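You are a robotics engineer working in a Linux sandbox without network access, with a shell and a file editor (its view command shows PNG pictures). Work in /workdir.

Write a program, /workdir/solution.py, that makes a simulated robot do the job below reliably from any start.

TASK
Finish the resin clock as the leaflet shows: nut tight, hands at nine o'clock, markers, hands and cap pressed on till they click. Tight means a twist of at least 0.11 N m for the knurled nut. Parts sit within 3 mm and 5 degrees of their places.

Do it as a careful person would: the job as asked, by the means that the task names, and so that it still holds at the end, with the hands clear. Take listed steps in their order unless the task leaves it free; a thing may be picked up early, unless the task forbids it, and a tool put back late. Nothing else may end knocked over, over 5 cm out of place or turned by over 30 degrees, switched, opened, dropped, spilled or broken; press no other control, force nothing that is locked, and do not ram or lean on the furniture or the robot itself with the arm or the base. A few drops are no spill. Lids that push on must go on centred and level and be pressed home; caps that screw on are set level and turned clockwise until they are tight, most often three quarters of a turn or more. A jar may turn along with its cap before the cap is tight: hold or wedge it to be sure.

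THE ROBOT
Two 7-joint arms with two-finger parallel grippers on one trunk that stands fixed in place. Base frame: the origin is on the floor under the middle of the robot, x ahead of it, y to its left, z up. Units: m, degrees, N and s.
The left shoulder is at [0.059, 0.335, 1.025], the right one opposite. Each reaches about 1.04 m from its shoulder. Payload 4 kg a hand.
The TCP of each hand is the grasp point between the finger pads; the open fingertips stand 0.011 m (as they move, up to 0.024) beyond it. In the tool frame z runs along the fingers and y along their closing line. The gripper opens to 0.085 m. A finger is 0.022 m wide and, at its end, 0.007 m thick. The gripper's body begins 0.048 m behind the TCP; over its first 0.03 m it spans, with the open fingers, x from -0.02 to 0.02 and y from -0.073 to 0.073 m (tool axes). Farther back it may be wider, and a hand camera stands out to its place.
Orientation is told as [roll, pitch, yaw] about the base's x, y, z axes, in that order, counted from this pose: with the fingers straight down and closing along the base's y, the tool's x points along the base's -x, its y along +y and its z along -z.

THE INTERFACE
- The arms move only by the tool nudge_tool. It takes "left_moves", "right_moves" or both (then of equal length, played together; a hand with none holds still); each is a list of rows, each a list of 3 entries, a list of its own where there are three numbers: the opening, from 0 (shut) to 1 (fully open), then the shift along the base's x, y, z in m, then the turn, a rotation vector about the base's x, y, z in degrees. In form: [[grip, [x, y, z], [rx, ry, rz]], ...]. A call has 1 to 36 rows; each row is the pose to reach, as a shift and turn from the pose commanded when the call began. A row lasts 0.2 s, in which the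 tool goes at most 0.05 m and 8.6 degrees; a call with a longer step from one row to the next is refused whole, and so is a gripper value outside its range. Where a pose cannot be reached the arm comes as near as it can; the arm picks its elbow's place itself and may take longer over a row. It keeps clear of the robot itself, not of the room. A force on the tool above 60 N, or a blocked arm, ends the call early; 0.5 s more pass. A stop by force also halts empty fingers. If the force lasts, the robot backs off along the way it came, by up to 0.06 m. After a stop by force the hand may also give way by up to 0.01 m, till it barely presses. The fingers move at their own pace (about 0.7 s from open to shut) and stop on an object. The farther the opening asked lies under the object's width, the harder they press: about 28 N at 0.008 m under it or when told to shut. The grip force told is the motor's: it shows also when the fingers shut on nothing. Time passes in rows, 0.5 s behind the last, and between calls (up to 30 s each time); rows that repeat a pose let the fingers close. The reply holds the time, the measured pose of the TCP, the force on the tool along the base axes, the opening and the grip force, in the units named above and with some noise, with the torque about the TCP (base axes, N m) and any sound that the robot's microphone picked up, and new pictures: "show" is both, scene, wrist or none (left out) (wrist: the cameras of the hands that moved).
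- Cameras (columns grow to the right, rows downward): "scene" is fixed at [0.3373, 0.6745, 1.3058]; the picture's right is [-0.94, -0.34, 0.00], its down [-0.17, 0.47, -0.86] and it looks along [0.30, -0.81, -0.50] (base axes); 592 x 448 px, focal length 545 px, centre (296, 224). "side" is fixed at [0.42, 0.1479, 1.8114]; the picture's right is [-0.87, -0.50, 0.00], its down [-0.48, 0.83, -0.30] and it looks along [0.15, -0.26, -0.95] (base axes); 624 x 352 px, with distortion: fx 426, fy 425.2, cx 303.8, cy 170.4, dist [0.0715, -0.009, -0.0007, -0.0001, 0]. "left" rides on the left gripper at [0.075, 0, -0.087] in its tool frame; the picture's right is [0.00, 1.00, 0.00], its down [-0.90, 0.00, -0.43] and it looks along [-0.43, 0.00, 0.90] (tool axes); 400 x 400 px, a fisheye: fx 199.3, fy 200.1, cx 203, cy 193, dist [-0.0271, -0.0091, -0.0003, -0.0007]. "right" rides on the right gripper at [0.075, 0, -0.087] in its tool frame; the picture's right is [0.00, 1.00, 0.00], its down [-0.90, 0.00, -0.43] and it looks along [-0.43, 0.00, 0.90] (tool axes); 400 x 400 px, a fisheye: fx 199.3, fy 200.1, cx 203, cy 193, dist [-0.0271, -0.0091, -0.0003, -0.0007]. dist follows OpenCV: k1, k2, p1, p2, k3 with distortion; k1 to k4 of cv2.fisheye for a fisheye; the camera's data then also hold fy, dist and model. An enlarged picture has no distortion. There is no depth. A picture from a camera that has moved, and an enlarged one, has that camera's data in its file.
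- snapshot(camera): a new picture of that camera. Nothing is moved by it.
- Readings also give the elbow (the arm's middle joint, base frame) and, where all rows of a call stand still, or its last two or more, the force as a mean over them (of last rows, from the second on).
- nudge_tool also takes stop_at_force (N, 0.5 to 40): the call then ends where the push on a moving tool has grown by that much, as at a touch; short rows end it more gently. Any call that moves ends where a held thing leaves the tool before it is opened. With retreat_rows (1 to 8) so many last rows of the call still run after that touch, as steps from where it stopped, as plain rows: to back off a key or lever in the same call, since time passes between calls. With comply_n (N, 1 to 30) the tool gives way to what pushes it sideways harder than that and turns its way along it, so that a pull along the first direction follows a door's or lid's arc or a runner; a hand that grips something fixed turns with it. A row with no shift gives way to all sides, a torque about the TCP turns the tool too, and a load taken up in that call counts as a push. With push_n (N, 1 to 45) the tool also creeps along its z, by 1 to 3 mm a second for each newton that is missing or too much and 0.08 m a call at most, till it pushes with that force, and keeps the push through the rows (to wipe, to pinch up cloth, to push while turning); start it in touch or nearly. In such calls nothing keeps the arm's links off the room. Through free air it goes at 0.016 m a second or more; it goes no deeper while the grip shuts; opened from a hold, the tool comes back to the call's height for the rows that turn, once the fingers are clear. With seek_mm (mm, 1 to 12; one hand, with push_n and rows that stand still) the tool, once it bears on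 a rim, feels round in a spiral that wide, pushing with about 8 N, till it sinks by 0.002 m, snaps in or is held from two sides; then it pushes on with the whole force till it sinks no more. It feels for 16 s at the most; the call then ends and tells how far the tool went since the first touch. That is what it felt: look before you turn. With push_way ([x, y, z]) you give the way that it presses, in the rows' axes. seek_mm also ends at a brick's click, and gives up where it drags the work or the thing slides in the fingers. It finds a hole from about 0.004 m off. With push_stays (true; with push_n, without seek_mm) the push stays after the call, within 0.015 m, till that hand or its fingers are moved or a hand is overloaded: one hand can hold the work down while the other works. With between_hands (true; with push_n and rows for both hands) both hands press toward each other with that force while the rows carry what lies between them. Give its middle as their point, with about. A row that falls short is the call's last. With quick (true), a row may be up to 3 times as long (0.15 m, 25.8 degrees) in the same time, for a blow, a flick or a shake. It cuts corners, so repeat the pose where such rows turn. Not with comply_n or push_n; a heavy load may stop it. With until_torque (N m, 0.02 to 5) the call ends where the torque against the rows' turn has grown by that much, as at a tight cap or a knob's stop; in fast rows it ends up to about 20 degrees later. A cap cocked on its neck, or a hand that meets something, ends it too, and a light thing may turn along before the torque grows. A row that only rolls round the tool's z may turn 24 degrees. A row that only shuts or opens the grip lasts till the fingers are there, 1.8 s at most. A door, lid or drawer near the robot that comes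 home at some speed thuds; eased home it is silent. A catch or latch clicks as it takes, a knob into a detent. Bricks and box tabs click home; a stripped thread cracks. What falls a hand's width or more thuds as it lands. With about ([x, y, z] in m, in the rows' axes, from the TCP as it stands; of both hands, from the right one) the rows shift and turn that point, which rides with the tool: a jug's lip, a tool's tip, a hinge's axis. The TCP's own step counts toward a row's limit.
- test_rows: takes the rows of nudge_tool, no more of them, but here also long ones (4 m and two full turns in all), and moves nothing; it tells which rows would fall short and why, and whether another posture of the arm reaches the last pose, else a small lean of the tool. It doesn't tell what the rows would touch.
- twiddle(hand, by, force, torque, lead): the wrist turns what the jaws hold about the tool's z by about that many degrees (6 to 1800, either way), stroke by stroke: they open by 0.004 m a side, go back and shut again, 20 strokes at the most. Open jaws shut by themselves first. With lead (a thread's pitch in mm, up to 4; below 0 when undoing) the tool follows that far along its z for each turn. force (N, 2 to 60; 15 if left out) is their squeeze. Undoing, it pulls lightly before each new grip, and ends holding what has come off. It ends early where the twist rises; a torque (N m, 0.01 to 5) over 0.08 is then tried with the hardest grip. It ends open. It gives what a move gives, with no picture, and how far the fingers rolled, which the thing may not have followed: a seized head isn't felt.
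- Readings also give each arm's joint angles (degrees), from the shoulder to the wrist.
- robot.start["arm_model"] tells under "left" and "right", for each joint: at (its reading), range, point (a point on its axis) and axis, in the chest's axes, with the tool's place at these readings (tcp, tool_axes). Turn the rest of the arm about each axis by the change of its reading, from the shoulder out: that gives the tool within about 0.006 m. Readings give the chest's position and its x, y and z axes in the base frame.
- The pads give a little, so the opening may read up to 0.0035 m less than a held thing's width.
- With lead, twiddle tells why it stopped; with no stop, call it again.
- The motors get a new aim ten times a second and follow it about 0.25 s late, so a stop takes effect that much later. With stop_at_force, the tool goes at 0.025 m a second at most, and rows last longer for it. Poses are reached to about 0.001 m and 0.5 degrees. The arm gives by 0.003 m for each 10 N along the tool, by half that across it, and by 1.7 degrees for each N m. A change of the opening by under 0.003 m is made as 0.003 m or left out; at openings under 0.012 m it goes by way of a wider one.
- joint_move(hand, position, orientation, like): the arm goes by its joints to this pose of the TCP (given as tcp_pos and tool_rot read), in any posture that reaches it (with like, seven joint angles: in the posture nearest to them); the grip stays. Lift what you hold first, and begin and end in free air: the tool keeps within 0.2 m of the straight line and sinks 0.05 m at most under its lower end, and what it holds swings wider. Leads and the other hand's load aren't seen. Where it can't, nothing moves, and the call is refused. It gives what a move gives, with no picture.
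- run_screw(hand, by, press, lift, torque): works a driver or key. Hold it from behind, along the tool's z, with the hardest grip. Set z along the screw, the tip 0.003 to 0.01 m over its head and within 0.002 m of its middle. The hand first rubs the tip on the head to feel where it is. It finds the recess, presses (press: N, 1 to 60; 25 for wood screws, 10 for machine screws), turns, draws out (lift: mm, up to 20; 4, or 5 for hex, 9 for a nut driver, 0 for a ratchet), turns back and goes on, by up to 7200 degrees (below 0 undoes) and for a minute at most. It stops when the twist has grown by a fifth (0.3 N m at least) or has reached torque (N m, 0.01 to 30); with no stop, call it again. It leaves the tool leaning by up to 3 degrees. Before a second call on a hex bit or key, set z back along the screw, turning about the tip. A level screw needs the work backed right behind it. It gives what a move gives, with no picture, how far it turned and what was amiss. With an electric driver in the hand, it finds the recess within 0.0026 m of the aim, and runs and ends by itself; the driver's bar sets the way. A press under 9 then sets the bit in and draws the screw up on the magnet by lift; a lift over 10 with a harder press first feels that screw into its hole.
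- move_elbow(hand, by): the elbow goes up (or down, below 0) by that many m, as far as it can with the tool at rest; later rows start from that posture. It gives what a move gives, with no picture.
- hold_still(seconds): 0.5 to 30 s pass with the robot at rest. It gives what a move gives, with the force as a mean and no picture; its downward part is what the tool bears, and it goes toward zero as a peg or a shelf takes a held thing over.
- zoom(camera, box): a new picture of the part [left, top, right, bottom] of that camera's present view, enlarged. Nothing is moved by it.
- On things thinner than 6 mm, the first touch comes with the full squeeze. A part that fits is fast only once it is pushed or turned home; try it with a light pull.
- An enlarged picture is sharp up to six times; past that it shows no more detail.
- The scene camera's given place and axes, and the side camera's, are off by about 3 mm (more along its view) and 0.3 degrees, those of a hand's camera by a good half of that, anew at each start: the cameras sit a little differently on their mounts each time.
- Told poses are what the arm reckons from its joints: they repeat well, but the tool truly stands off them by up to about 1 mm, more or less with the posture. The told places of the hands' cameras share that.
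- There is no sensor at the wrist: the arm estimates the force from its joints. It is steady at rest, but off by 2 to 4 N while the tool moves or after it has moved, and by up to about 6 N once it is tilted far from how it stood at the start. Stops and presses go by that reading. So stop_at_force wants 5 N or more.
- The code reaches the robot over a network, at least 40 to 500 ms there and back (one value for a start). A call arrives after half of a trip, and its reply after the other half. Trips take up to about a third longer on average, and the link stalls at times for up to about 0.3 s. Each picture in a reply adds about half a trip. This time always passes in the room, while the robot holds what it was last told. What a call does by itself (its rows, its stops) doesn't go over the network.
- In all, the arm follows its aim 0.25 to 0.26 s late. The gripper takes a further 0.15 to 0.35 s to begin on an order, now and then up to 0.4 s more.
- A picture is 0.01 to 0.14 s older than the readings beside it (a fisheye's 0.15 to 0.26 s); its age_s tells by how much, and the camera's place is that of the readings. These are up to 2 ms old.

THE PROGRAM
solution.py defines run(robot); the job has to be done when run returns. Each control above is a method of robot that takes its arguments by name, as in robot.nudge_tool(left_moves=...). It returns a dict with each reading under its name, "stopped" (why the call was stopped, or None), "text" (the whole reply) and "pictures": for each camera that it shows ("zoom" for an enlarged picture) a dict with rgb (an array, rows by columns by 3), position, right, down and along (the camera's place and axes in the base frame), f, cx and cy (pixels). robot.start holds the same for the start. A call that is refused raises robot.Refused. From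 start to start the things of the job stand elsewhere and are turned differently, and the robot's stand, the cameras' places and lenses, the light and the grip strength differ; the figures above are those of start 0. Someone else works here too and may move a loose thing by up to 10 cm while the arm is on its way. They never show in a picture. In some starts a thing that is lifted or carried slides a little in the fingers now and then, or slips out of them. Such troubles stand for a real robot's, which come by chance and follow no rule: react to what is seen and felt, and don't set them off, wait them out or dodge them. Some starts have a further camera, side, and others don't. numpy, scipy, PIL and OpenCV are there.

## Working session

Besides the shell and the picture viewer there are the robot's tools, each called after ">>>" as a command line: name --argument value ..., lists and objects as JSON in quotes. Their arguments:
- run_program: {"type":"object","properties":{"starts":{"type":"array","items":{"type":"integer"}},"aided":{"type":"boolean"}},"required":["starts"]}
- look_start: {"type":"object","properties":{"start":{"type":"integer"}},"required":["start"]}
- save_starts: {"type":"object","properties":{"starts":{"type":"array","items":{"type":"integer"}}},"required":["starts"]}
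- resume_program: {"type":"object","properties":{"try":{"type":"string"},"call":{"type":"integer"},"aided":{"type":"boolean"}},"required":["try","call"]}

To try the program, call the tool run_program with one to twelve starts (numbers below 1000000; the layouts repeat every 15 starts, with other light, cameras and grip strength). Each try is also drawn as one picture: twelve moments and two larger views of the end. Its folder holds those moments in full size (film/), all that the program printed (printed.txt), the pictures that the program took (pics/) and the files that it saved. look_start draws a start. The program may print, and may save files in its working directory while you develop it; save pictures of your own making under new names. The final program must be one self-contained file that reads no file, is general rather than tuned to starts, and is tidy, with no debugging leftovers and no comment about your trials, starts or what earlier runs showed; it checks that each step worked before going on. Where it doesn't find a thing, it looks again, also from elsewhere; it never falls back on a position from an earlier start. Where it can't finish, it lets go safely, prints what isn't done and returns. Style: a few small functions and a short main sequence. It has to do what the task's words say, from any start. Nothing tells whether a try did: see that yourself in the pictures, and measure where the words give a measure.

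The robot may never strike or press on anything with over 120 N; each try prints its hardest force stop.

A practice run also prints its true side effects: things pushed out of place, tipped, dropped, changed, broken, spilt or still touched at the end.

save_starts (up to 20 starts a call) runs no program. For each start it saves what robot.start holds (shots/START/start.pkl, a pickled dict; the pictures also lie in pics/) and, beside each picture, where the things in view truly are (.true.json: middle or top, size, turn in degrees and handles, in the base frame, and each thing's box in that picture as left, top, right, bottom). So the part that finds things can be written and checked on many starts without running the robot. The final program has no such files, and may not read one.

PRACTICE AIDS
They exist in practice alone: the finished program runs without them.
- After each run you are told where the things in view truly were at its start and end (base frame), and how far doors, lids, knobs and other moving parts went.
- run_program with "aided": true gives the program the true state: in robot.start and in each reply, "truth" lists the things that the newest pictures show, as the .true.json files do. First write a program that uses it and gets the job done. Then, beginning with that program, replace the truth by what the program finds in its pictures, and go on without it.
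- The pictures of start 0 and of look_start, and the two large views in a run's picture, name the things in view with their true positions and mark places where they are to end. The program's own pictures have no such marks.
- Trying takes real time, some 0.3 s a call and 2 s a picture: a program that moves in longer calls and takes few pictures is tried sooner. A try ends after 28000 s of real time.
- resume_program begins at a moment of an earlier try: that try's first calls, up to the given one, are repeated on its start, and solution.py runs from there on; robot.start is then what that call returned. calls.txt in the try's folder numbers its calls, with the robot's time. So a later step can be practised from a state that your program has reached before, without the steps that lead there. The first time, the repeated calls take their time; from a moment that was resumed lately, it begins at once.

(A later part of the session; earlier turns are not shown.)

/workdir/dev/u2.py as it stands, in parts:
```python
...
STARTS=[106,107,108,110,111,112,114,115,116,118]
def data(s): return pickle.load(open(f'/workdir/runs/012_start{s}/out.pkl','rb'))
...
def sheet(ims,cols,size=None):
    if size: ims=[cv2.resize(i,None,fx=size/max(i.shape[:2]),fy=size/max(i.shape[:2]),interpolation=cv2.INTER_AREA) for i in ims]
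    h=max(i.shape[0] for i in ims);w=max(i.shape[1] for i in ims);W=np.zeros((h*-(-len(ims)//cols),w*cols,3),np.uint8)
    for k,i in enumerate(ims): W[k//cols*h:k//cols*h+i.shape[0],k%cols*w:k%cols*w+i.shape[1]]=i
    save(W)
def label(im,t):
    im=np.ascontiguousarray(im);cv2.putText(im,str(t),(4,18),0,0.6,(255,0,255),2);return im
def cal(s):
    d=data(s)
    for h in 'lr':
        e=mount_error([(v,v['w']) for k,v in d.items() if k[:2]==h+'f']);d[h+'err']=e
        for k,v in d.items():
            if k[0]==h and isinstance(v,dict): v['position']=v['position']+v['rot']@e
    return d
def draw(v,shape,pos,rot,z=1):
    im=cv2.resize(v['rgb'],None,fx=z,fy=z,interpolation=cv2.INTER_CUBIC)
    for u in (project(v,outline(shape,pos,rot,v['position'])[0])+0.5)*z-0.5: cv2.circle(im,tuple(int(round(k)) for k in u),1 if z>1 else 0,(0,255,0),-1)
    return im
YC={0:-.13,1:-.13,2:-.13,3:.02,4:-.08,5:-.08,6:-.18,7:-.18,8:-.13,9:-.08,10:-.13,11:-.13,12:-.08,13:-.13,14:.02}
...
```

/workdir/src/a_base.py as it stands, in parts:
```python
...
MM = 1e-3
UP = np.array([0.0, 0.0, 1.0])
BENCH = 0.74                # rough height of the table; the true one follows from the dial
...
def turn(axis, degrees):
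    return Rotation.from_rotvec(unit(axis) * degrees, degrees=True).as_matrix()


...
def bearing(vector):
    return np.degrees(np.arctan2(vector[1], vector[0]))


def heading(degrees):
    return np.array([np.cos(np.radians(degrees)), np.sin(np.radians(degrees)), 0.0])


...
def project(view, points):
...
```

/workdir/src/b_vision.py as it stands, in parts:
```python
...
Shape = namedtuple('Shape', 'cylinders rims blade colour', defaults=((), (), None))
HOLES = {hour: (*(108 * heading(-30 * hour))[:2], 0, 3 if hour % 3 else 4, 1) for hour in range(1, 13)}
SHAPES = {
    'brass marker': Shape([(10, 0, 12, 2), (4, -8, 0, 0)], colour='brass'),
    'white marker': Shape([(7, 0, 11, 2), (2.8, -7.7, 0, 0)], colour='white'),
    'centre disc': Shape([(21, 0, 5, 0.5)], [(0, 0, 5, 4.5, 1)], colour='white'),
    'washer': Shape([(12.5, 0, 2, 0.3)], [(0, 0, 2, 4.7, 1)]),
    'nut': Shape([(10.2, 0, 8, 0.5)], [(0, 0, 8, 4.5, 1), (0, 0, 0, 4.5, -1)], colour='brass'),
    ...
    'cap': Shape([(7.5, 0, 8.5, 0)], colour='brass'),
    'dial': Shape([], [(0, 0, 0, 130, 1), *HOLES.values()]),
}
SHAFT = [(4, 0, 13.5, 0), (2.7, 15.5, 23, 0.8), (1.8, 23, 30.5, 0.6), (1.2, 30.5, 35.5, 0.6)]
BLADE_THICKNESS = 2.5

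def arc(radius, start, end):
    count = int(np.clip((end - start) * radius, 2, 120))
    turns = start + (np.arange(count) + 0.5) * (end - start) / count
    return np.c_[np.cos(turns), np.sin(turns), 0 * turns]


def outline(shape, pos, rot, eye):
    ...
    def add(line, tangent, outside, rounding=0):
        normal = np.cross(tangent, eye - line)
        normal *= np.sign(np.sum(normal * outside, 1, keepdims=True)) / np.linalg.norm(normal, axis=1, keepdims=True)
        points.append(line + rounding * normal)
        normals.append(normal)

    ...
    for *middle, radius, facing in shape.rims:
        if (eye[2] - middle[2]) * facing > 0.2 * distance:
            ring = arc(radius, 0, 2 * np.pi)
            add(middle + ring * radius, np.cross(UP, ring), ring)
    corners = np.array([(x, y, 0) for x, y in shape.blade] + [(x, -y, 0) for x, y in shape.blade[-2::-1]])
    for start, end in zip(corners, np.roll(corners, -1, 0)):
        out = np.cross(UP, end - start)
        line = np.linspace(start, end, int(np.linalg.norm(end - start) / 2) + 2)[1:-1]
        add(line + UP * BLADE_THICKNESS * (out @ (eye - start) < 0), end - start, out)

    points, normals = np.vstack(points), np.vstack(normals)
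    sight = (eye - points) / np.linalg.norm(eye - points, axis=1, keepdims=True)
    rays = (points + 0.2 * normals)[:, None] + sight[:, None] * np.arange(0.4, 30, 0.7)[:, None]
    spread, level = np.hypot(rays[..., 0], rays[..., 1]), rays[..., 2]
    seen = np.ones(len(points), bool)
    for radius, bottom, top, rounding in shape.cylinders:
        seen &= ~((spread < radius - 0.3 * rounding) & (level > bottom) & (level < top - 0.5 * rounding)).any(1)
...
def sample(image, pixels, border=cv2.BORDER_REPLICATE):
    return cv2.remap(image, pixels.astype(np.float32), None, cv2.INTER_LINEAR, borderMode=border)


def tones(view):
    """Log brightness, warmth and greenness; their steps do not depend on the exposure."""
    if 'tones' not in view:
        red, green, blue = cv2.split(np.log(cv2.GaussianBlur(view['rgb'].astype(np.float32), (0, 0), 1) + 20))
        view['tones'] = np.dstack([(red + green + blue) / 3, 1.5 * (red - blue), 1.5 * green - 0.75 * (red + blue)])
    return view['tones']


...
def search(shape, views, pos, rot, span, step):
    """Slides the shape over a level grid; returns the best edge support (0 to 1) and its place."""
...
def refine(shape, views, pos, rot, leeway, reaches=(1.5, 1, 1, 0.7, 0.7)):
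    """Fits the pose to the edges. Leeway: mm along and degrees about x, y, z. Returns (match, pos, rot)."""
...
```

```bash
cd /workdir && python3 - <<'E'
s=open('src/b_vision.py').read()
s=s.replace("""    'dial': Shape([], [(0, 0, 0, 130, 1), *HOLES.values()]),
}""","""    'dial': Shape([], [(0, 0, 0, 130, 1), *HOLES.values()]),
    'board': Shape([], [], [(-165, 400), (165, 400), (165, 0)]),
    'rack': Shape([], [], [(-100, 12), (100, 12), (100, 0)]),
}""")
s=s.replace("""        add(line + UP * BLADE_THICKNESS * (out @ (eye - start) < 0), end - start, out)""","""        add(line + UP * BLADE_THICKNESS * (bool(shape.cylinders) and out @ (eye - start) < 0), end - start, out)""")
open('src/b_vision.py','w').write(s)
E
cat > src/c_find.py <<'E'

# ---------------------------------------------------------------- finding things in pictures

TABLE, STAND, RACK, DIAL = -12 * MM, 8 * MM, 12 * MM, 22 * MM   # levels above the board


class Part:
    """A loose part: its kind, the middle of its seating face and its axes."""

    def __init__(self, kind, pos, rot, match=0.0):
        self.kind, self.pos, self.rot, self.match = kind, pos, rot, match
        self.shape = SHAPES[kind]
        self.radius, _, self.height = np.array(self.shape.cylinders[0][:3]) * MM

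    @property
    def axis(self):
        return self.rot[:, 2]

    @property
    def middle(self):
        return self.pos + self.axis * self.height / 2

    @property
    def upright(self):
        return self.axis[2] > 0.9

    def skin(self):
        """Points on its surface."""
        rings = [arc(r, 0, 2 * np.pi)[::2] * r + UP * z for r, bottom, top, _ in self.shape.cylinders
                 for z in (bottom, (bottom + top) / 2, top)]
        for side in (1, -1) if self.shape.blade else ():
            lengths, widths = np.array(self.shape.blade).T
            along = np.arange(lengths[0], lengths[-1], 2)
            rings.append(np.c_[along, side * np.interp(along, lengths, widths), 0 * along + BLADE_THICKNESS])
        return self.pos + np.vstack(rings) @ self.rot.T * MM


def level_grid(middle, span, step):
    ticks = np.arange(-span, span, step)
    return middle + np.stack(np.meshgrid(ticks, ticks, [0.0], indexing='ij'), -1)[:, :, 0]


def from_above(view, grid):
    """The picture's tones laid flat on the grid, and where the picture covers it."""
    pixels = project(view, grid)
    covered = ((pixels > 1) & (pixels < np.array(view['rgb'].shape[1::-1]) - 2)).all(-1)
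    return sample(tones(view), pixels), covered & ((grid - view['position']) @ view['along'] > 0)


def sea_middle(views):
    """The middle of the dial's blue paint, taken from the first picture that shows it."""
    grid = level_grid(np.array([0.7, 0, BENCH - TABLE + DIAL]), 0.6, 4 * MM)
    for view in views:
        flat, covered = from_above(view, grid)
        sea = covered & (flat[..., 1] < -0.6) & (flat[..., 2] < -0.45 * flat[..., 1])
        cover = cv2.blur(sea.astype(np.float32), (45, 45))
        if cover.max() > 0.3:
            densest = grid[np.unravel_index(cover.argmax(), cover.shape)]
            return grid[sea & (np.linalg.norm(grid - densest, axis=2) < 0.16)].mean(0)
    return None


def fit_dial(views, sea):
    """The dial's middle and axes, with x towards twelve, which lies in the sea."""
    rim = Shape([], SHAPES['dial'].rims[:1])
    found = [search(rim, views, sea + UP * rise, np.eye(3), 80 * MM, 4 * MM) for rise in np.arange(-40, 41, 8) * MM]
    pos = max(found, key=lambda hit: hit[0])[1]
    pos = refine(rim, views, pos, np.eye(3), (9, 9, 9, 0.01, 0.01, 0.01), (5, 4, 3, 2))[1]
    grid = level_grid(pos, 0.13, 2 * MM)
    face = np.linalg.norm(grid - pos, axis=2) < 0.125
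    blue = sum(from_above(view, grid)[0][face, 1] < -0.3 for view in views)
    turns = [turn(UP, bearing(blue @ (grid[face] - pos)) + extra) for extra in np.arange(-40, 40, 0.6)]
    holes = Shape([], list(HOLES.values()))
    rot = max(turns, key=lambda axes: search(holes, views, pos, axes, 2 * MM, 1 * MM)[0])
    return refine(SHAPES['dial'], views, pos, rot, (9, 9, 9, 0.01, 0.01, 2), (2, 1.5, 1))


def find_racks(views, grid, on_board):
    """Poses of the long black bars on the board."""
    votes, seen = np.zeros(grid.shape[:2]), np.zeros(grid.shape[:2])
    for view in views:
        flat, covered = from_above(view, grid)
        covered &= on_board & (np.linalg.norm((grid - view['position'])[..., :2], axis=2) < 0.17)
        if covered.any():
            wood = np.percentile(flat[covered], 70, axis=0)
            votes += covered & (flat[..., 0] < wood[0] - 0.4) & (flat[..., 1] < wood[1] - 0.4) & (flat[..., 1] > -0.5)
            seen += covered
    dark = cv2.morphologyEx((votes > 0.5 * seen).astype(np.uint8), cv2.MORPH_CLOSE, np.ones((5, 5)))
    count, labels = cv2.connectedComponents(dark)
    racks = []
    for points in (grid[labels == label] for label in range(1, count)):
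        spread, axes = np.linalg.eigh(np.cov(points.T)) if len(points) > 400 else (np.zeros(3), None)
        if spread[2] > 0.04 ** 2 > 16 * spread[1]:
            rot = turn(UP, bearing(axes[:, 2]))
            pos = search(SHAPES['rack'], views, points.mean(0), rot, 20 * MM, 1 * MM)[1]
            racks.append(refine(SHAPES['rack'], views, pos, rot, (3, 3, 0.1, 0.01, 0.01, 3), (3, 2, 1.5, 1))[1:])
    return racks


def blobs(view, middle, span):
    """Places that stand out from all that surrounds them: (strength, place)."""
    grid = level_grid(middle, span + 30 * MM, MM)
    flat, covered = from_above(view, grid)
    ground = cv2.blur(flat, (3, 3))
    bright = flat[..., 0] > np.percentile(flat[covered, 0], 70) - 0.55
    lively = cv2.blur((bright | (flat[..., 1] > 0.8)).astype(np.float32), (9, 9))
    strength = np.zeros(grid.shape[:2], np.float32)
    for core, ring in ((9, 13), (13, 17), (25, 27)):
        mean = cv2.blur(flat, (core, core))
        mottle = np.maximum(cv2.blur(flat ** 2, (core, core)) - mean ** 2, 0).sum(2)
        around = [np.roll(ground, np.round(ring * heading(a)[:2]).astype(int), (0, 1)) for a in range(0, 360, 20)]
        contrast = np.sort([((mean - side) ** 2).sum(2) for side in around], 0)[4]
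        strength = np.maximum(strength, np.sqrt(contrast + 0.3 * np.minimum(mottle, 10 * contrast)) * lively ** 2)
    strength = cv2.GaussianBlur(strength, (0, 0), 2)
    peaks = (strength == cv2.dilate(strength, np.ones((13, 13)))) & (strength > 0.08)
    peaks &= (abs(grid - middle).max(2) < span) & (cv2.erode(covered.astype(np.uint8), np.ones((21, 21))) > 0)
    return list(zip(strength[peaks], grid[peaks]))

E
cat > dev/t.py <<'E'
exec(open('/workdir/dev/u2.py').read())
ims=[]
for s in STARTS:
    d=cal(s);C=np.array([0.73,YC[s%15],0.774]);t=time.time()
    sea=sea_middle([d['start']['pictures']['scene']])
    m,p,r=fit_dial([d['rdial0'],d['rdial1']],sea);t1=time.time()
    V=[v for k,v in d.items() if 'tile' in k]
    m2,pb=search(SHAPES['board'],V,p-UP*DIAL,r,0.05,0.003);m3,pb,rb=refine(SHAPES['board'],V,pb,r,(3,3,.1,.01,.01,1),(4,3,2));t2=time.time()
    g=level_grid(pb+UP*RACK,0.41,0.002);ob=(abs((g-pb)@rb)[...,:2]<[0.16,0.395]).all(2)&(np.linalg.norm((g-p)[...,:2],axis=2)>0.14)
    R=find_racks(V,g,ob)
    print(s,(sea-C)*1000,round(m,2),(p-C)*1000,round(bearing(r[:,0]),1),'board',round(m2,2),(pb-C)*1000,[((a-C)*1000).round(1)[:2] for a,b in R],[round(bearing(b[:,0]),1) for a,b in R],np.diff([t,t1,t2,time.time()]))
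E
python3 dev/t.py 2>&1 | grep -v Warn
```

```text
106 [29.73 31.7   0.  ] 0.56 [-1.16  2.91 -1.19] 0.1 board 0.13 [-14.91   1.59 -22.63] [array([-101.2, -282.5]), array([-99.4, 284.4]), array([-33.7, 278. ])] [np.float64(-89.8), np.float64(-90.2), np.float64(-90.0)] [1.82 3.03 2.62]
107 [17.8   2.46 -0.  ] 0.48 [-0.17  1.15 -1.1 ] -0.1 board 0.13 [-15.1    0.92 -22.07] [array([-100.3, -283.8]), array([-100.4,  286. ]), array([-34.6, 278.4])] [np.float64(-89.9), np.float64(-90.2), np.float64(-89.9)] [1.65 2.65 2.55]
108 [64.57  3.14  0.  ] 0.53 [-1.42  1.89 -1.59] -0.0 board 0.13 [-15.38   1.29 -22.68] [array([-101.3, -283.1]), array([-101.1,  279.2]), array([-35. , 278.5])] [np.float64(-89.9), np.float64(-90.0), np.float64(-89.8)] [1.59 2.59 2.5 ]
110 [34.59  9.41 -0.  ] 0.52 [ 0.37 -0.55 -2.21] -0.2 board 0.13 [-15.33  -0.78 -22.02] [array([-102.3, -281.8]), array([-99.7, 277.7]), array([-33.8, 283.6])] [np.float64(-90.0), np.float64(-90.3), np.float64(-90.2)] [1.6  2.58 2.56]
111 [13.01  3.75  0.  ] 0.54 [-0.94  0.71 -0.82] 0.3 board 0.12 [-15.16   0.39 -22.27] [array([-100.4, -284.2]), array([-100. ,  285.3]), array([-34.6, 278.3])] [np.float64(-89.8), np.float64(-90.0), np.float64(-90.0)] [1.58 2.59 2.62]
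112 [51.01 -2.82  0.  ] 0.47 [ 0.19 -1.76 -1.63] -0.1 board 0.12 [-15.09  -2.24 -21.09] [array([-101.4, -286.1]), array([-102.1,  278.5]), array([-34.5, 277.3])] [np.float64(-89.9), np.float64(-89.6), np.float64(-89.7)] [1.62 2.59 2.58]
114 [49.56 17.8   0.  ] 0.52 [ 0.53  1.76 -0.35] -0.2 board 0.13 [-14.46   0.86 -21.93] [array([ -99.3, -277.8]), array([-99.7, 279. ]), array([-34.1, 278.8])] [np.float64(-89.9), np.float64(-90.1), np.float64(-89.9)] [1.47 1.93 1.82]
Traceback (most recent call last):
  File "/workdir/dev/t.py", line 6, in <module>
    m,p,r=fit_dial([d['rdial0'],d['rdial1']],sea);t1=time.time()
          ~~~~~~~~^^^^^^^^^^^^^^^^^^^^^^^^^^^^^^^
  File "/workdir/src/c_find.py", line 66, in fit_dial
    found = [search(rim, views, sea + UP * rise, np.eye(3), 80 * MM, 4 * MM) for rise in np.arange(-40, 41, 8) * MM]
                                ~~~~^~~~~~~~~~~
TypeError: unsupported operand type(s) for +: 'NoneType' and 'float'
```

```bash
cd /workdir && cat > dev/t.py <<'E'
exec(open('/workdir/dev/u2.py').read())
ims=[]
for s in STARTS:
    d=data(s);P=d['start']['pictures']
    ims.append(label(P['scene']['rgb'].copy(),(s,list(P))))
d=cal(106);v=d['ltile3']
ims+=[draw(v,SHAPES['rack'],np.array([0.63,0.15,0.764]),turn(UP,90),2)[100:548,150:742],draw(d['rtile3'],SHAPES['rack'],np.array([0.63,-0.41,0.764]),turn(UP,90),2)[100:548,150:742]]
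sheet(ims,4,470)
E
python3 dev/t.py 2>&1 | grep -v Warn
```

```text
(no output)
```

View /workdir/pics/a.png

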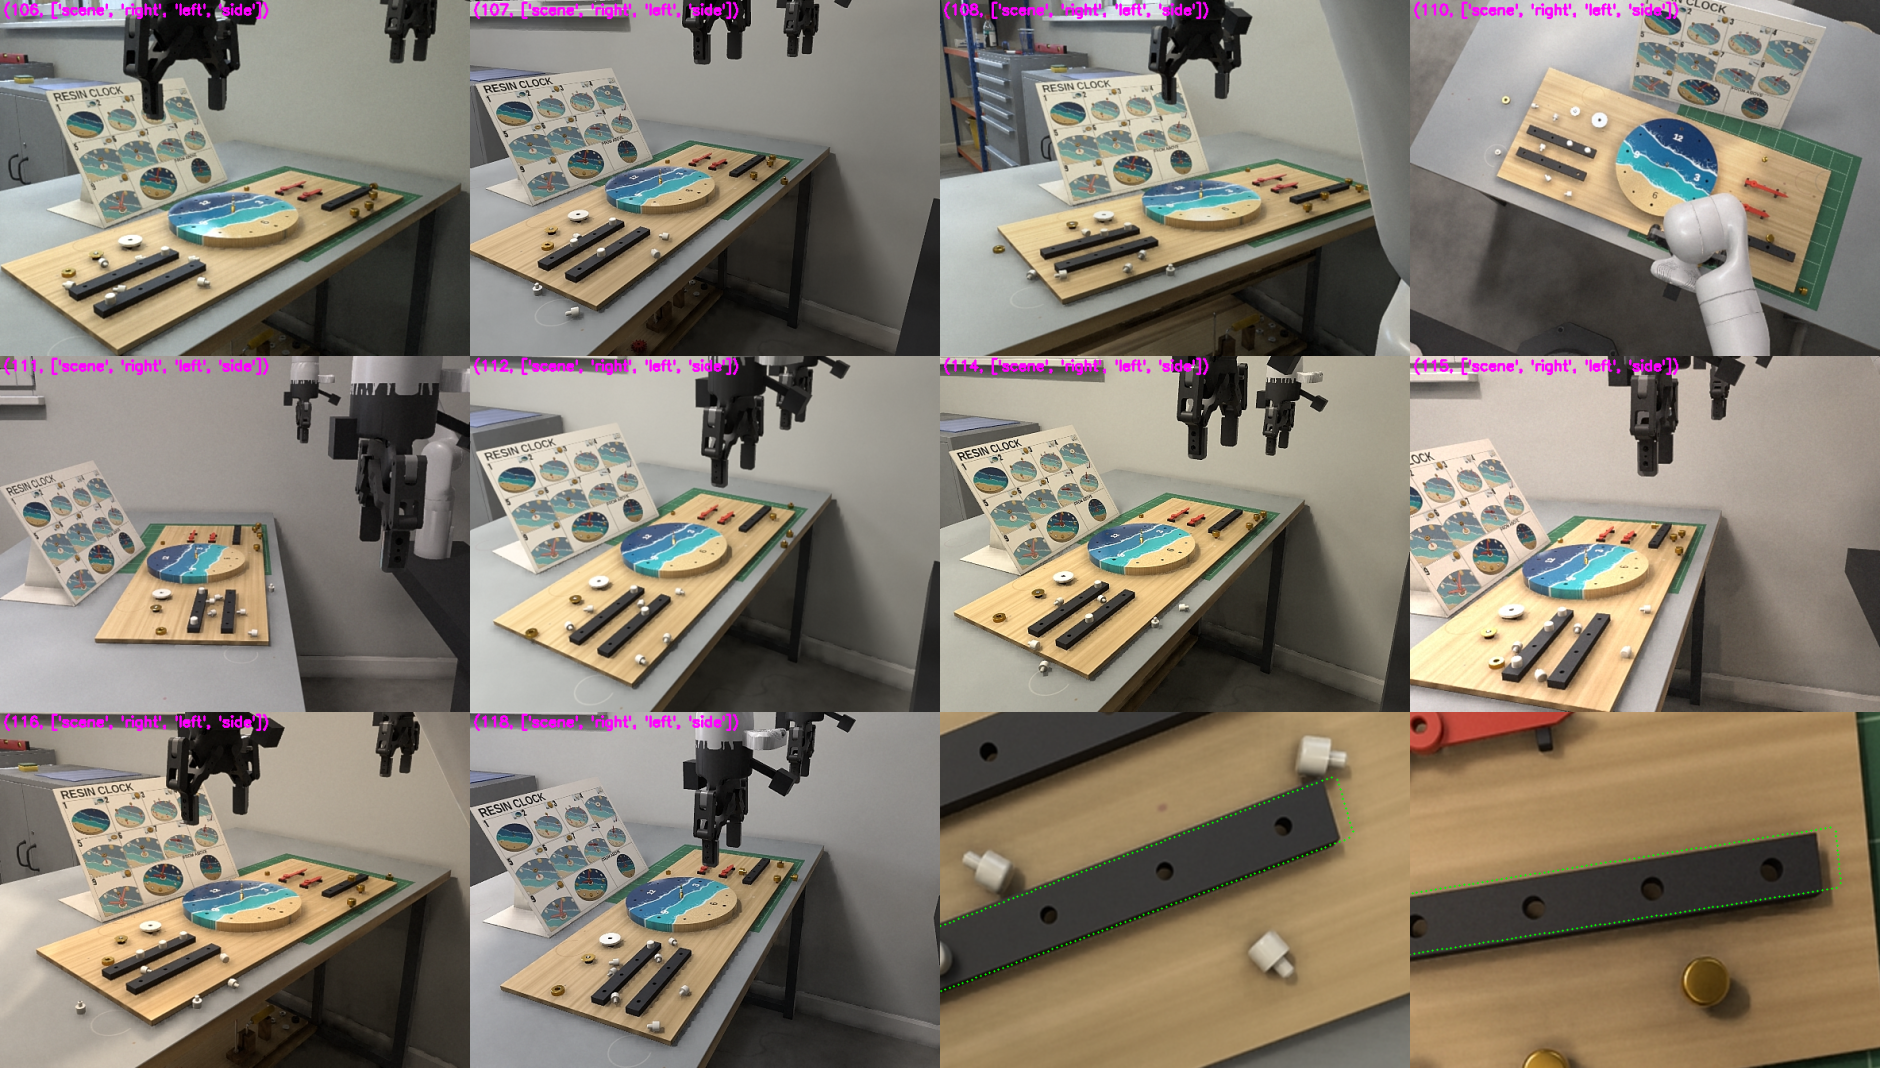

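```bash
cd /workdir && sed -i "s/\[(-100, 12), (100, 12), (100, 0)\]/[(-95, 12), (95, 12), (95, 0)]/" src/b_vision.py && python3 - <<'E'
s=open('src/c_find.py').read()
s=s.replace("""        sea = covered & (flat[..., 1] < -0.6) & (flat[..., 2] < -0.45 * flat[..., 1])
""","""        flat -= np.median(flat[covered], 0)
        sea = covered & (flat[..., 1] < -0.9)
""")
open('src/c_find.py','w').write(s)
E
cat >> dev/u2.py <<'E'
def truths(d):
    T={}
    for t in d['start']['truth']: T[t['name'],tuple(t['centre'])]=t
    return list(T.values())
E
cat > dev/t.py <<'E'
exec(open('/workdir/dev/u2.py').read())
ims=[]
for s in STARTS:
    d=cal(s);C=np.array([0.73,YC[s%15],0.774]);t=time.time()
    sea=[(sea_middle([v])-C)[:2]*1000 for v in(d['start']['pictures']['scene'],d['ldial1'])]
    B=[]
    for h,sg in(('l',1),('r',-1)):
        for i,(x,y) in enumerate([(-0.14,0.1),(0.05,0.1),(0.05,0.28),(-0.14,0.28),(-0.14,0.46),(0.05,0.46)]):
            v=d[h+'tile%d'%i];B+=[(a,b,v) for a,b in blobs(v,C+[x,sg*y,-0.012],0.105) if np.linalg.norm((b-C)[:2])>0.135]
    B.sort(key=lambda b:-b[0]);K=[]
    for b in B:
        if all(np.linalg.norm(b[1]-k[1])>0.012 for k in K):K.append(b)
    T=truths(d);used=set();o=[]
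    for t_ in T:
        e=[np.linalg.norm((k[1]-t_['centre'])[:2]) for k in K];j=np.argmin(e)
        if t_['name']!='hour hand':o.append('%s%.2f/%d'%(t_['name'][0],K[j][0],e[j]*1000))
        used|={i for i in range(len(K)) if e[i]<0.012}
    print(s,np.round(sea).ravel(),' '.join(o),'%.1fs'%(time.time()-t))
    F=[k for i,k in enumerate(K) if i not in used];print('   other',len(F),' '.join('%.2f(%d,%d)'%(k[0],*(k[1]-C)[:2]*1000) for k in F[:22]))
    for k in F[:16]:
        u=project(k[2],k[1]);ims.append(label(cv2.resize(cv2.getRectSubPix(k[2]['rgb'],(70,70),tuple(map(float,u))),(110,110)),'%.2f'%k[0]))
    ims+=[ims[0]*0]*(-len(ims)%16)
sheet(ims,16)
E
python3 dev/t.py 2>&1 | grep -v Warn | grep -v other
```

```text
106 [-4. 25. 22. -1.] c0.35/8 b0.61/4 b1.47/2 b0.98/2 b0.96/3 b1.05/0 w0.93/0 w0.54/5 w0.48/4 w0.52/3 w0.50/4 w0.52/5 w0.51/1 w0.75/3 k0.58/4 2.1s
107 [ 7.  6. 23. -2.] c0.35/7 b0.61/2 b0.97/1 b1.01/0 b1.08/3 b1.02/3 w0.91/1 w0.51/3 w0.89/2 w0.34/8 w0.50/2 w0.53/2 w0.74/2 w0.33/1 k0.56/6 2.0s
108 [23.  8. 24. -2.] c0.36/8 b0.57/4 b1.64/1 b0.95/0 b0.97/2 b0.99/2 w0.90/0 w0.88/1 w0.49/2 w0.33/11 w0.36/4 w0.54/2 w0.58/2 w0.55/1 k0.75/11 1.9s
110 [25.  4. 23. -4.] c0.35/6 b0.59/4 b1.50/4 b1.04/2 b1.01/2 b1.48/1 w0.94/2 w0.93/0 w0.46/5 w0.51/3 w0.58/5 w0.60/3 w0.62/6 w0.22/1 k0.75/6 2.0s
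111 [ 9. 19. 28. -3.] c0.37/6 b0.54/4 b1.01/2 b1.02/1 b0.95/0 b1.02/2 w0.89/2 w0.58/1 w0.50/0 w0.84/3 w0.30/3 w0.56/4 w0.51/0 w0.52/3 k0.78/1 1.9s
112 [14. 20. 28. -4.] c0.36/7 b0.52/5 b1.69/0 b1.06/2 b1.08/3 b1.52/4 w0.91/1 w0.54/3 w0.45/2 w0.44/3 w0.44/4 w0.72/1 w0.53/4 w0.57/4 k0.80/3 1.9s
114 [14. 18. 29. -1.] c0.38/8 b0.56/3 b1.04/1 b1.05/1 b0.96/2 b1.03/0 w0.92/0 w0.56/5 w0.48/1 w0.46/1 w0.32/5 w0.35/4 w0.72/3 w0.27/1 k0.80/3 1.9s
115 [-3. 24. 21. -2.] c0.37/9 b0.60/4 b0.85/2 b0.96/0 b0.97/1 b1.05/1 w0.91/0 w0.89/2 w0.54/0 w0.89/5 w0.45/4 w0.54/2 w0.55/3 w0.54/5 k0.55/5 1.9s
116 [15. 17. 24. -3.] c0.41/6 b0.60/4 b1.67/2 b1.07/0 b0.98/2 b1.10/4 w0.91/2 w0.90/2 w0.88/1 w0.21/3 w0.54/4 w0.39/4 w0.35/1 w0.52/4 k0.58/5 1.9s
118 [ 1.  8. 29. -3.]  2.0s
```

View /workdir/pics/a.png

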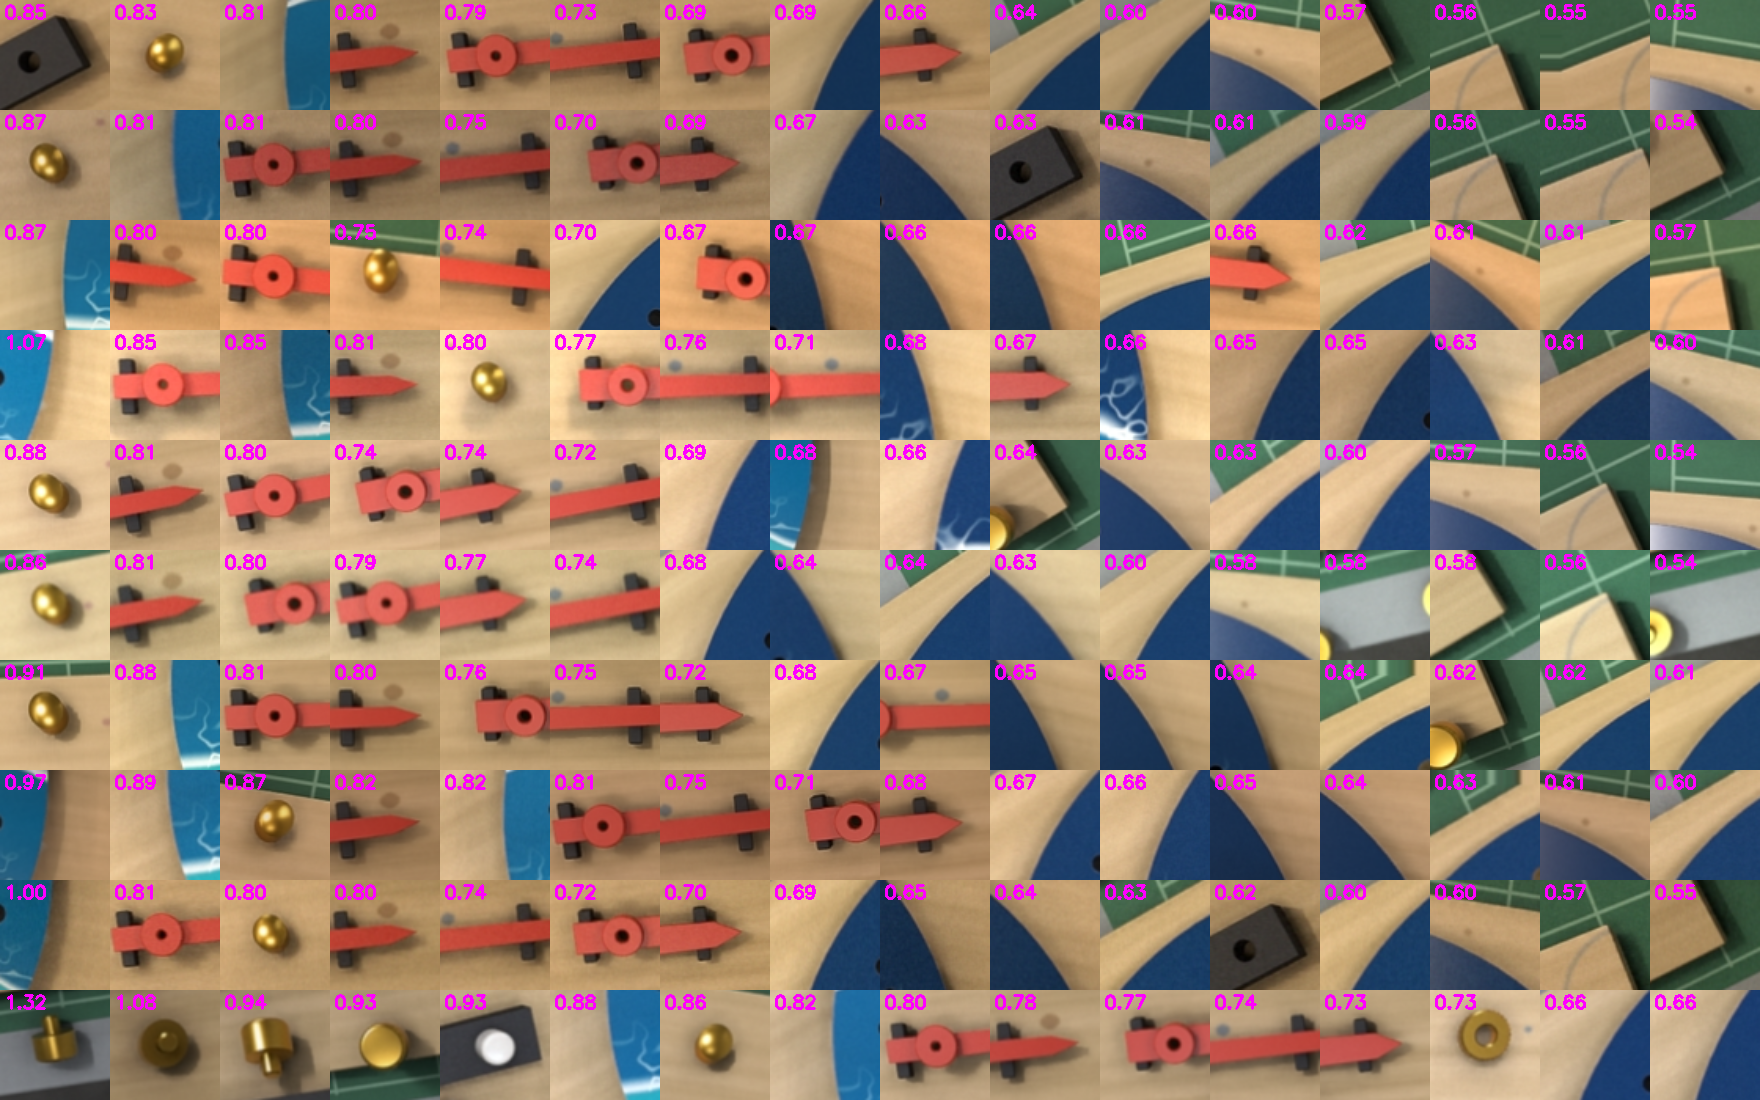

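```bash
cd /workdir && python3 - <<'E'
s=open('src/c_find.py').read()
i=s.index("    ground = cv2.blur(flat, (3, 3))");j=s.index("    peaks &= ")
s=s[:i]+"""    coded = np.clip(flat * 50 + [-100, 110, 128], 0, 255).astype(np.uint8)
    ground = cv2.medianBlur(coded, 3) / 50
    lit = (flat[..., 0] > np.percentile(flat[covered, 0], 70) - 0.55) | (flat[..., 1] > 0.8)
    strength = np.zeros(grid.shape[:2])
    for core, ring in ((7, 13), (15, 17), (27, 27)):
        middles = cv2.medianBlur(coded, core) / 50
        around = [np.roll(ground, np.round(ring * heading(a)[:2]).astype(int), (0, 1)) for a in range(0, 360, 20)]
        contrast = np.sort([np.linalg.norm(middles - side, axis=2) for side in around], 0)[2]
        strength = np.maximum(strength, contrast * cv2.medianBlur(lit.astype(np.uint8), core))
    strength = cv2.GaussianBlur(strength, (0, 0), 2.5)
    peaks = (strength == cv2.dilate(strength, np.ones((13, 13)))) & (strength > 0.05)
"""+s[j:]
open('src/c_find.py','w').write(s)
s=open('dev/t.py').read()
s=s.replace("F=[k for i,k in enumerate(K) if i not in used];print('   other',len(F),' '.join('%.2f(%d,%d)'%(k[0],*(k[1]-C)[:2]*1000) for k in F[:22]))","F=[k for i,k in enumerate(K) if i not in used and not(-0.32<k[1][1]-C[1]<-0.19 and 0.69<k[1][0]<0.78)];print('   n',[sum(k[0]>t for k in F) for t in(.05,.08,.12,.2)])")
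open('dev/t.py','w').write(s)
E
python3 dev/t.py 2>&1 | grep -v Warn | grep -v other
```

```text
106 [-4. 25. 22. -1.] c0.54/1 b0.85/1 b1.47/2 b0.96/2 b0.97/3 b1.04/2 w0.86/0 w0.56/4 w0.49/4 w0.50/2 w0.51/4 w0.54/5 w0.52/1 w0.67/3 k0.69/1 3.2s
   n [np.int64(193), np.int64(155), np.int64(117), np.int64(80)]
107 [ 7.  6. 23. -2.] c0.56/0 b0.84/1 b0.97/2 b0.95/2 b0.96/3 b0.99/3 w0.82/0 w0.51/3 w0.80/2 w0.23/4 w0.50/2 w0.54/2 w0.66/2 w0.35/1 k0.80/0 3.0s
   n [np.int64(197), np.int64(164), np.int64(119), np.int64(87)]
108 [23.  8. 24. -2.] c0.56/1 b0.83/2 b1.63/0 b0.95/1 b0.98/2 b0.97/1 w0.84/0 w0.84/1 w0.50/2 w0.30/0 w0.37/4 w0.56/3 w0.58/2 w0.57/1 k1.22/3 2.2s
   n [np.int64(192), np.int64(161), np.int64(105), np.int64(86)]
110 [25.  4. 23. -4.] c0.55/1 b0.82/1 b1.53/5 b1.05/2 b0.97/2 b1.47/2 w0.90/2 w0.91/1 w0.46/5 w0.54/4 w0.60/5 w0.61/4 w0.64/5 w0.23/2 k1.22/3 2.4s
   n [np.int64(198), np.int64(167), np.int64(117), np.int64(83)]
111 [ 9. 19. 28. -3.] c0.57/0 b0.67/1 b1.02/2 b0.99/2 b0.96/0 b0.99/2 w0.81/1 w0.60/1 w0.52/2 w0.78/3 w0.30/3 w0.58/4 w0.53/1 w0.53/3 k0.95/1 2.4s
   n [np.int64(166), np.int64(138), np.int64(97), np.int64(65)]
112 [14. 20. 28. -4.] c0.57/1 b0.64/1 b1.71/0 b1.00/3 b0.95/3 b1.47/4 w0.84/2 w0.57/3 w0.46/4 w0.45/3 w0.46/3 w0.69/2 w0.54/4 w0.59/4 k0.92/0 2.3s
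   n [np.int64(181), np.int64(158), np.int64(108), np.int64(68)]
114 [14. 18. 29. -1.] c0.58/1 b0.74/1 b1.05/1 b1.06/1 b0.96/2 b1.00/0 w0.84/0 w0.57/5 w0.50/2 w0.45/1 w0.34/5 w0.38/5 w0.68/2 w0.29/1 k0.93/3 2.2s
   n [np.int64(189), np.int64(160), np.int64(114), np.int64(73)]
115 [-3. 24. 21. -2.] c0.57/2 b0.84/2 b0.87/3 b0.95/0 b0.98/1 b1.05/1 w0.83/0 w0.85/1 w0.54/0 w0.82/5 w0.46/4 w0.56/2 w0.57/3 w0.55/6 k0.84/1 2.3s
   n [np.int64(187), np.int64(155), np.int64(108), np.int64(69)]
116 [15. 17. 24. -3.] c0.62/1 b0.82/1 b1.68/1 b1.03/1 b0.96/1 b1.09/3 w0.84/2 w0.86/2 w0.84/1 w0.25/12 w0.55/3 w0.41/4 w0.37/3 w0.54/4 k0.84/0 2.2s
   n [np.int64(207), np.int64(167), np.int64(120), np.int64(83)]
118 [ 1.  8. 29. -3.]  2.1s
   n [np.int64(206), np.int64(167), np.int64(127), np.int64(92)]
```

View /workdir/pics/a.png

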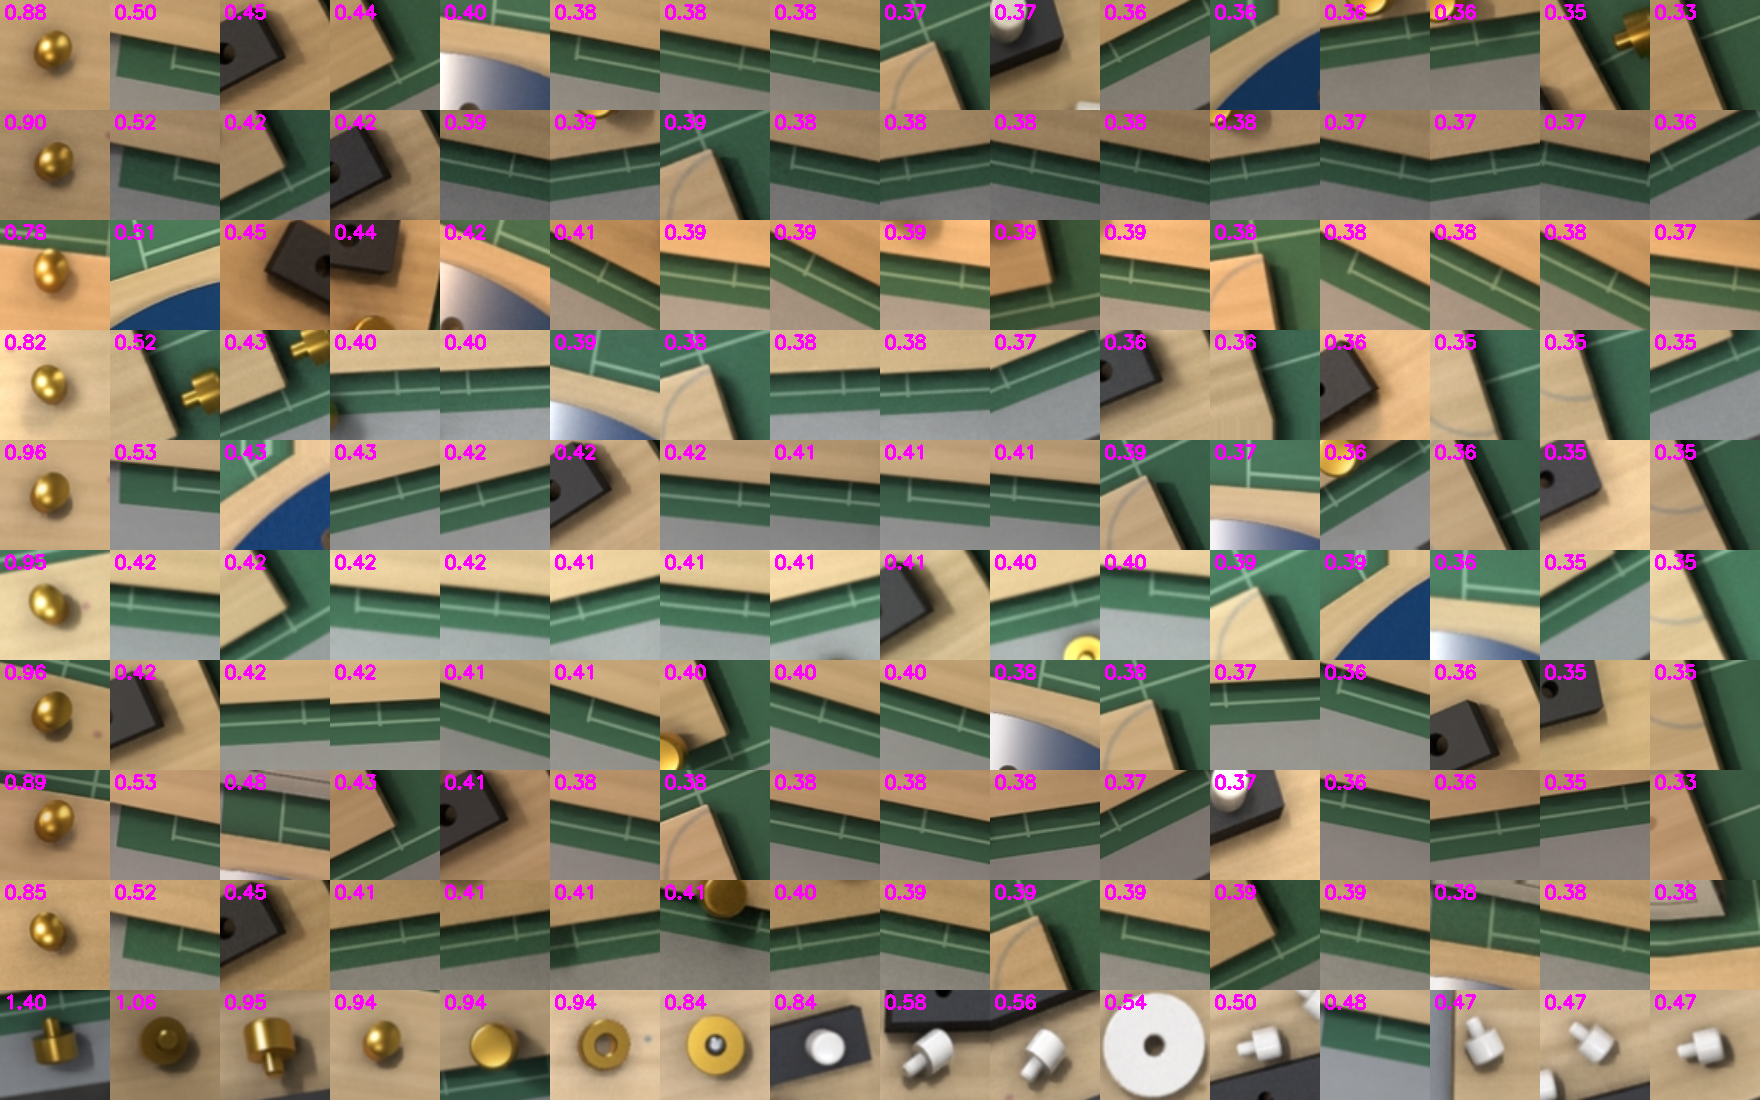

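```bash
cd /workdir && python3 - <<'E'
s=open('src/c_find.py').read()
i=s.index("def blobs(")
s=s[:i]+'''def blobs(view, middle, span):
    """Small patches that are whiter, more golden or redder than their surroundings: (strength, colour, place)."""
    grid = level_grid(middle, span + 40 * MM, MM)
    flat, covered = from_above(view, grid)
    bright, warm, green = cv2.split(cv2.medianBlur(flat, 5))
    inside = (abs(grid - middle).max(2) < span) & (cv2.erode(covered.astype(np.uint8), np.ones((15, 15))) > 0)
    found = []
    for colour, tone, length in (('white', bright - 0.35 * warm - 0.2 * green, 55), ('brass', 0.6 * (warm + green), 35),
                                 ('red', -0.6 * green, 0)):
        ground = np.full_like(tone, -9 if length else 0.1)
        for direction in range(0, 180, 10) if length else ():
            ends = np.round(length // 2 * (1 + np.outer([1, -1], heading(direction)[:2]))).astype(int)
            line = cv2.line(np.zeros((length, length), np.uint8), *map(tuple, ends), 1)
            line |= line[::-1, ::-1]
            ground = np.maximum(ground, cv2.morphologyEx(tone, cv2.MORPH_OPEN, line))
        strength = cv2.GaussianBlur(cv2.medianBlur(np.maximum(tone - ground, 0), 5), (0, 0), 4)
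        peaks = (strength == cv2.dilate(strength, np.ones((15, 15)))) & (strength > 0.03) & inside
        found += [(level, colour, place) for level, place in zip(strength[peaks], grid[peaks])]
    return found

'''
open('src/c_find.py','w').write(s)
s=open('dev/t.py').read()
s=s.replace("B+=[(a,b,v) for a,b in blobs","B+=[(a,b,v,c) for a,c,b in blobs").replace("'%s%.2f/%d'%(t_['name'][0],","'%s%s%.2f/%d'%(t_['name'][0],K[j][3][0],").replace("print('   n',[sum(k[0]>t for k in F) for t in(.05,.08,.12,.2)])","print('   n',[int(sum(k[0]>t for k in F)) for t in(.03,.05,.08,.12,.2)],[('%.2f'%k[0],*((k[1]-C)[:2]*1000).round().astype(int).tolist()) for k in K if k[3]=='red'][:7])").replace("'%.2f'%k[0]))\n    ims","'%.2f'%k[0]+k[3][0]))\n    ims")
open('dev/t.py','w').write(s)
E
python3 dev/t.py 2>&1 | grep -v Warn | grep -v other
```

```text
106 [-4. 25. 22. -1.] cw0.48/10 bb0.61/5 bb0.83/2 bb0.64/1 bb0.70/3 bb0.72/4 ww0.86/1 ww0.39/5 ww0.31/4 ww0.34/3 ww0.31/4 ww0.35/5 ww0.36/1 ww0.60/5 kb0.51/3 0.7s
   n [43, 19, 5, 2, 2] [('0.17', 39, -220), ('0.15', 40, -285), ('0.14', -25, -220), ('0.14', 39, -247), ('0.13', -25, -268), ('0.13', -25, -242)]
107 [ 7.  6. 23. -2.] cw0.49/11 bb0.59/5 bb0.72/3 bb0.65/0 bb0.65/4 bb0.72/2 ww0.79/2 ww0.35/2 ww0.74/2 ww0.13/5 ww0.33/2 ww0.35/3 ww0.59/3 ww0.20/1 kb0.52/3 0.7s
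   n [38, 17, 5, 3, 3] [('0.18', 40, -221), ('0.16', 40, -285), ('0.16', -25, -219), ('0.16', -25, -269), ('0.15', 40, -264), ('0.15', -25, -242)]
108 [23.  8. 24. -2.] cb0.09/1 bb0.60/6 bb0.95/1 bb0.70/2 bb0.71/2 bb0.62/0 ww0.72/1 ww0.76/1 ww0.31/2 ww0.21/1 ww0.28/4 ww0.35/3 ww0.40/2 ww0.42/1 kb0.76/6 0.6s
   n [34, 11, 4, 1, 1] [('0.17', 39, -220), ('0.15', 39, -284), ('0.14', -26, -218), ('0.13', -25, -268), ('0.12', -25, -240)]
110 [25.  4. 23. -4.] cw0.47/10 bb0.61/5 bb0.85/4 bb0.69/1 bb0.69/1 bb0.96/1 ww0.82/3 ww0.87/1 ww0.27/5 ww0.29/4 ww0.36/5 ww0.34/3 ww0.43/5 ww0.15/2 kb0.77/5 0.5s
   n [40, 16, 4, 2, 2] [('0.17', 39, -223), ('0.16', -26, -212), ('0.15', 39, -286), ('0.14', -26, -270)]
111 [ 9. 19. 28. -3.] cw0.43/10 bb0.58/6 bb0.67/1 bb0.65/0 bb0.68/0 bb0.65/1 ww0.81/2 ww0.43/1 ww0.37/1 ww0.68/3 ww0.19/2 ww0.37/4 ww0.34/1 ww0.33/2 kb0.56/2 0.5s
   n [34, 13, 4, 1, 1] [('0.18', 40, -221), ('0.16', -26, -212), ('0.16', 40, -286), ('0.16', -25, -270), ('0.15', 40, -256)]
112 [14. 20. 28. -4.] cb0.08/1 bb0.58/6 bb0.97/0 bb0.67/1 bb0.72/4 bb1.02/4 ww0.84/3 ww0.38/3 ww0.24/2 ww0.25/3 ww0.25/4 ww0.63/1 ww0.34/4 ww0.37/4 kb0.56/4 0.5s
   n [38, 20, 6, 3, 2] [('0.15', -24, -215), ('0.15', 40, -224), ('0.15', -25, -272), ('0.15', 40, -289), ('0.14', -25, -247)]
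114 [14. 18. 29. -1.] cw0.50/11 bb0.60/4 bb0.69/2 bb0.65/1 bb0.68/1 bb0.67/1 ww0.76/1 ww0.40/5 ww0.29/1 ww0.35/2 ww0.21/5 ww0.28/3 ww0.65/4 ww0.19/1 kb0.53/2 0.5s
   n [35, 12, 4, 2, 2] [('0.16', 40, -222), ('0.16', -25, -219), ('0.15', 40, -286), ('0.14', -24, -269), ('0.14', -24, -242), ('0.13', 40, -255)]
115 [-3. 24. 21. -2.] cw0.46/9 bb0.60/7 bb0.55/2 bb0.66/0 bb0.70/1 bb0.65/1 ww0.71/1 ww0.79/2 ww0.38/1 ww0.72/5 ww0.27/4 ww0.36/2 ww0.37/3 ww0.39/5 kb0.53/5 0.5s
   n [32, 16, 4, 2, 2] [('0.19', 40, -220), ('0.17', -26, -219), ('0.16', 40, -285), ('0.16', -25, -269), ('0.15', -25, -241), ('0.15', 40, -257)]
116 [15. 17. 24. -3.] cb0.09/1 bb0.61/6 bb0.95/1 bb0.67/0 bb0.68/1 bb0.65/3 ww0.81/4 ww0.78/2 ww0.74/2 ww0.12/2 ww0.37/3 ww0.32/3 ww0.23/1 ww0.34/4 kb0.53/2 0.5s
   n [38, 13, 4, 1, 1] [('0.17', 39, -223), ('0.15', 39, -286), ('0.15', -26, -222), ('0.14', -26, -271), ('0.13', 39, -247)]
118 [ 1.  8. 29. -3.]  0.5s
   n [52, 29, 18, 16, 16] [('0.18', -26, -219), ('0.18', 39, -221), ('0.18', -25, -269), ('0.17', -26, -242), ('0.17', 39, -285), ('0.15', 39, -253)]
```

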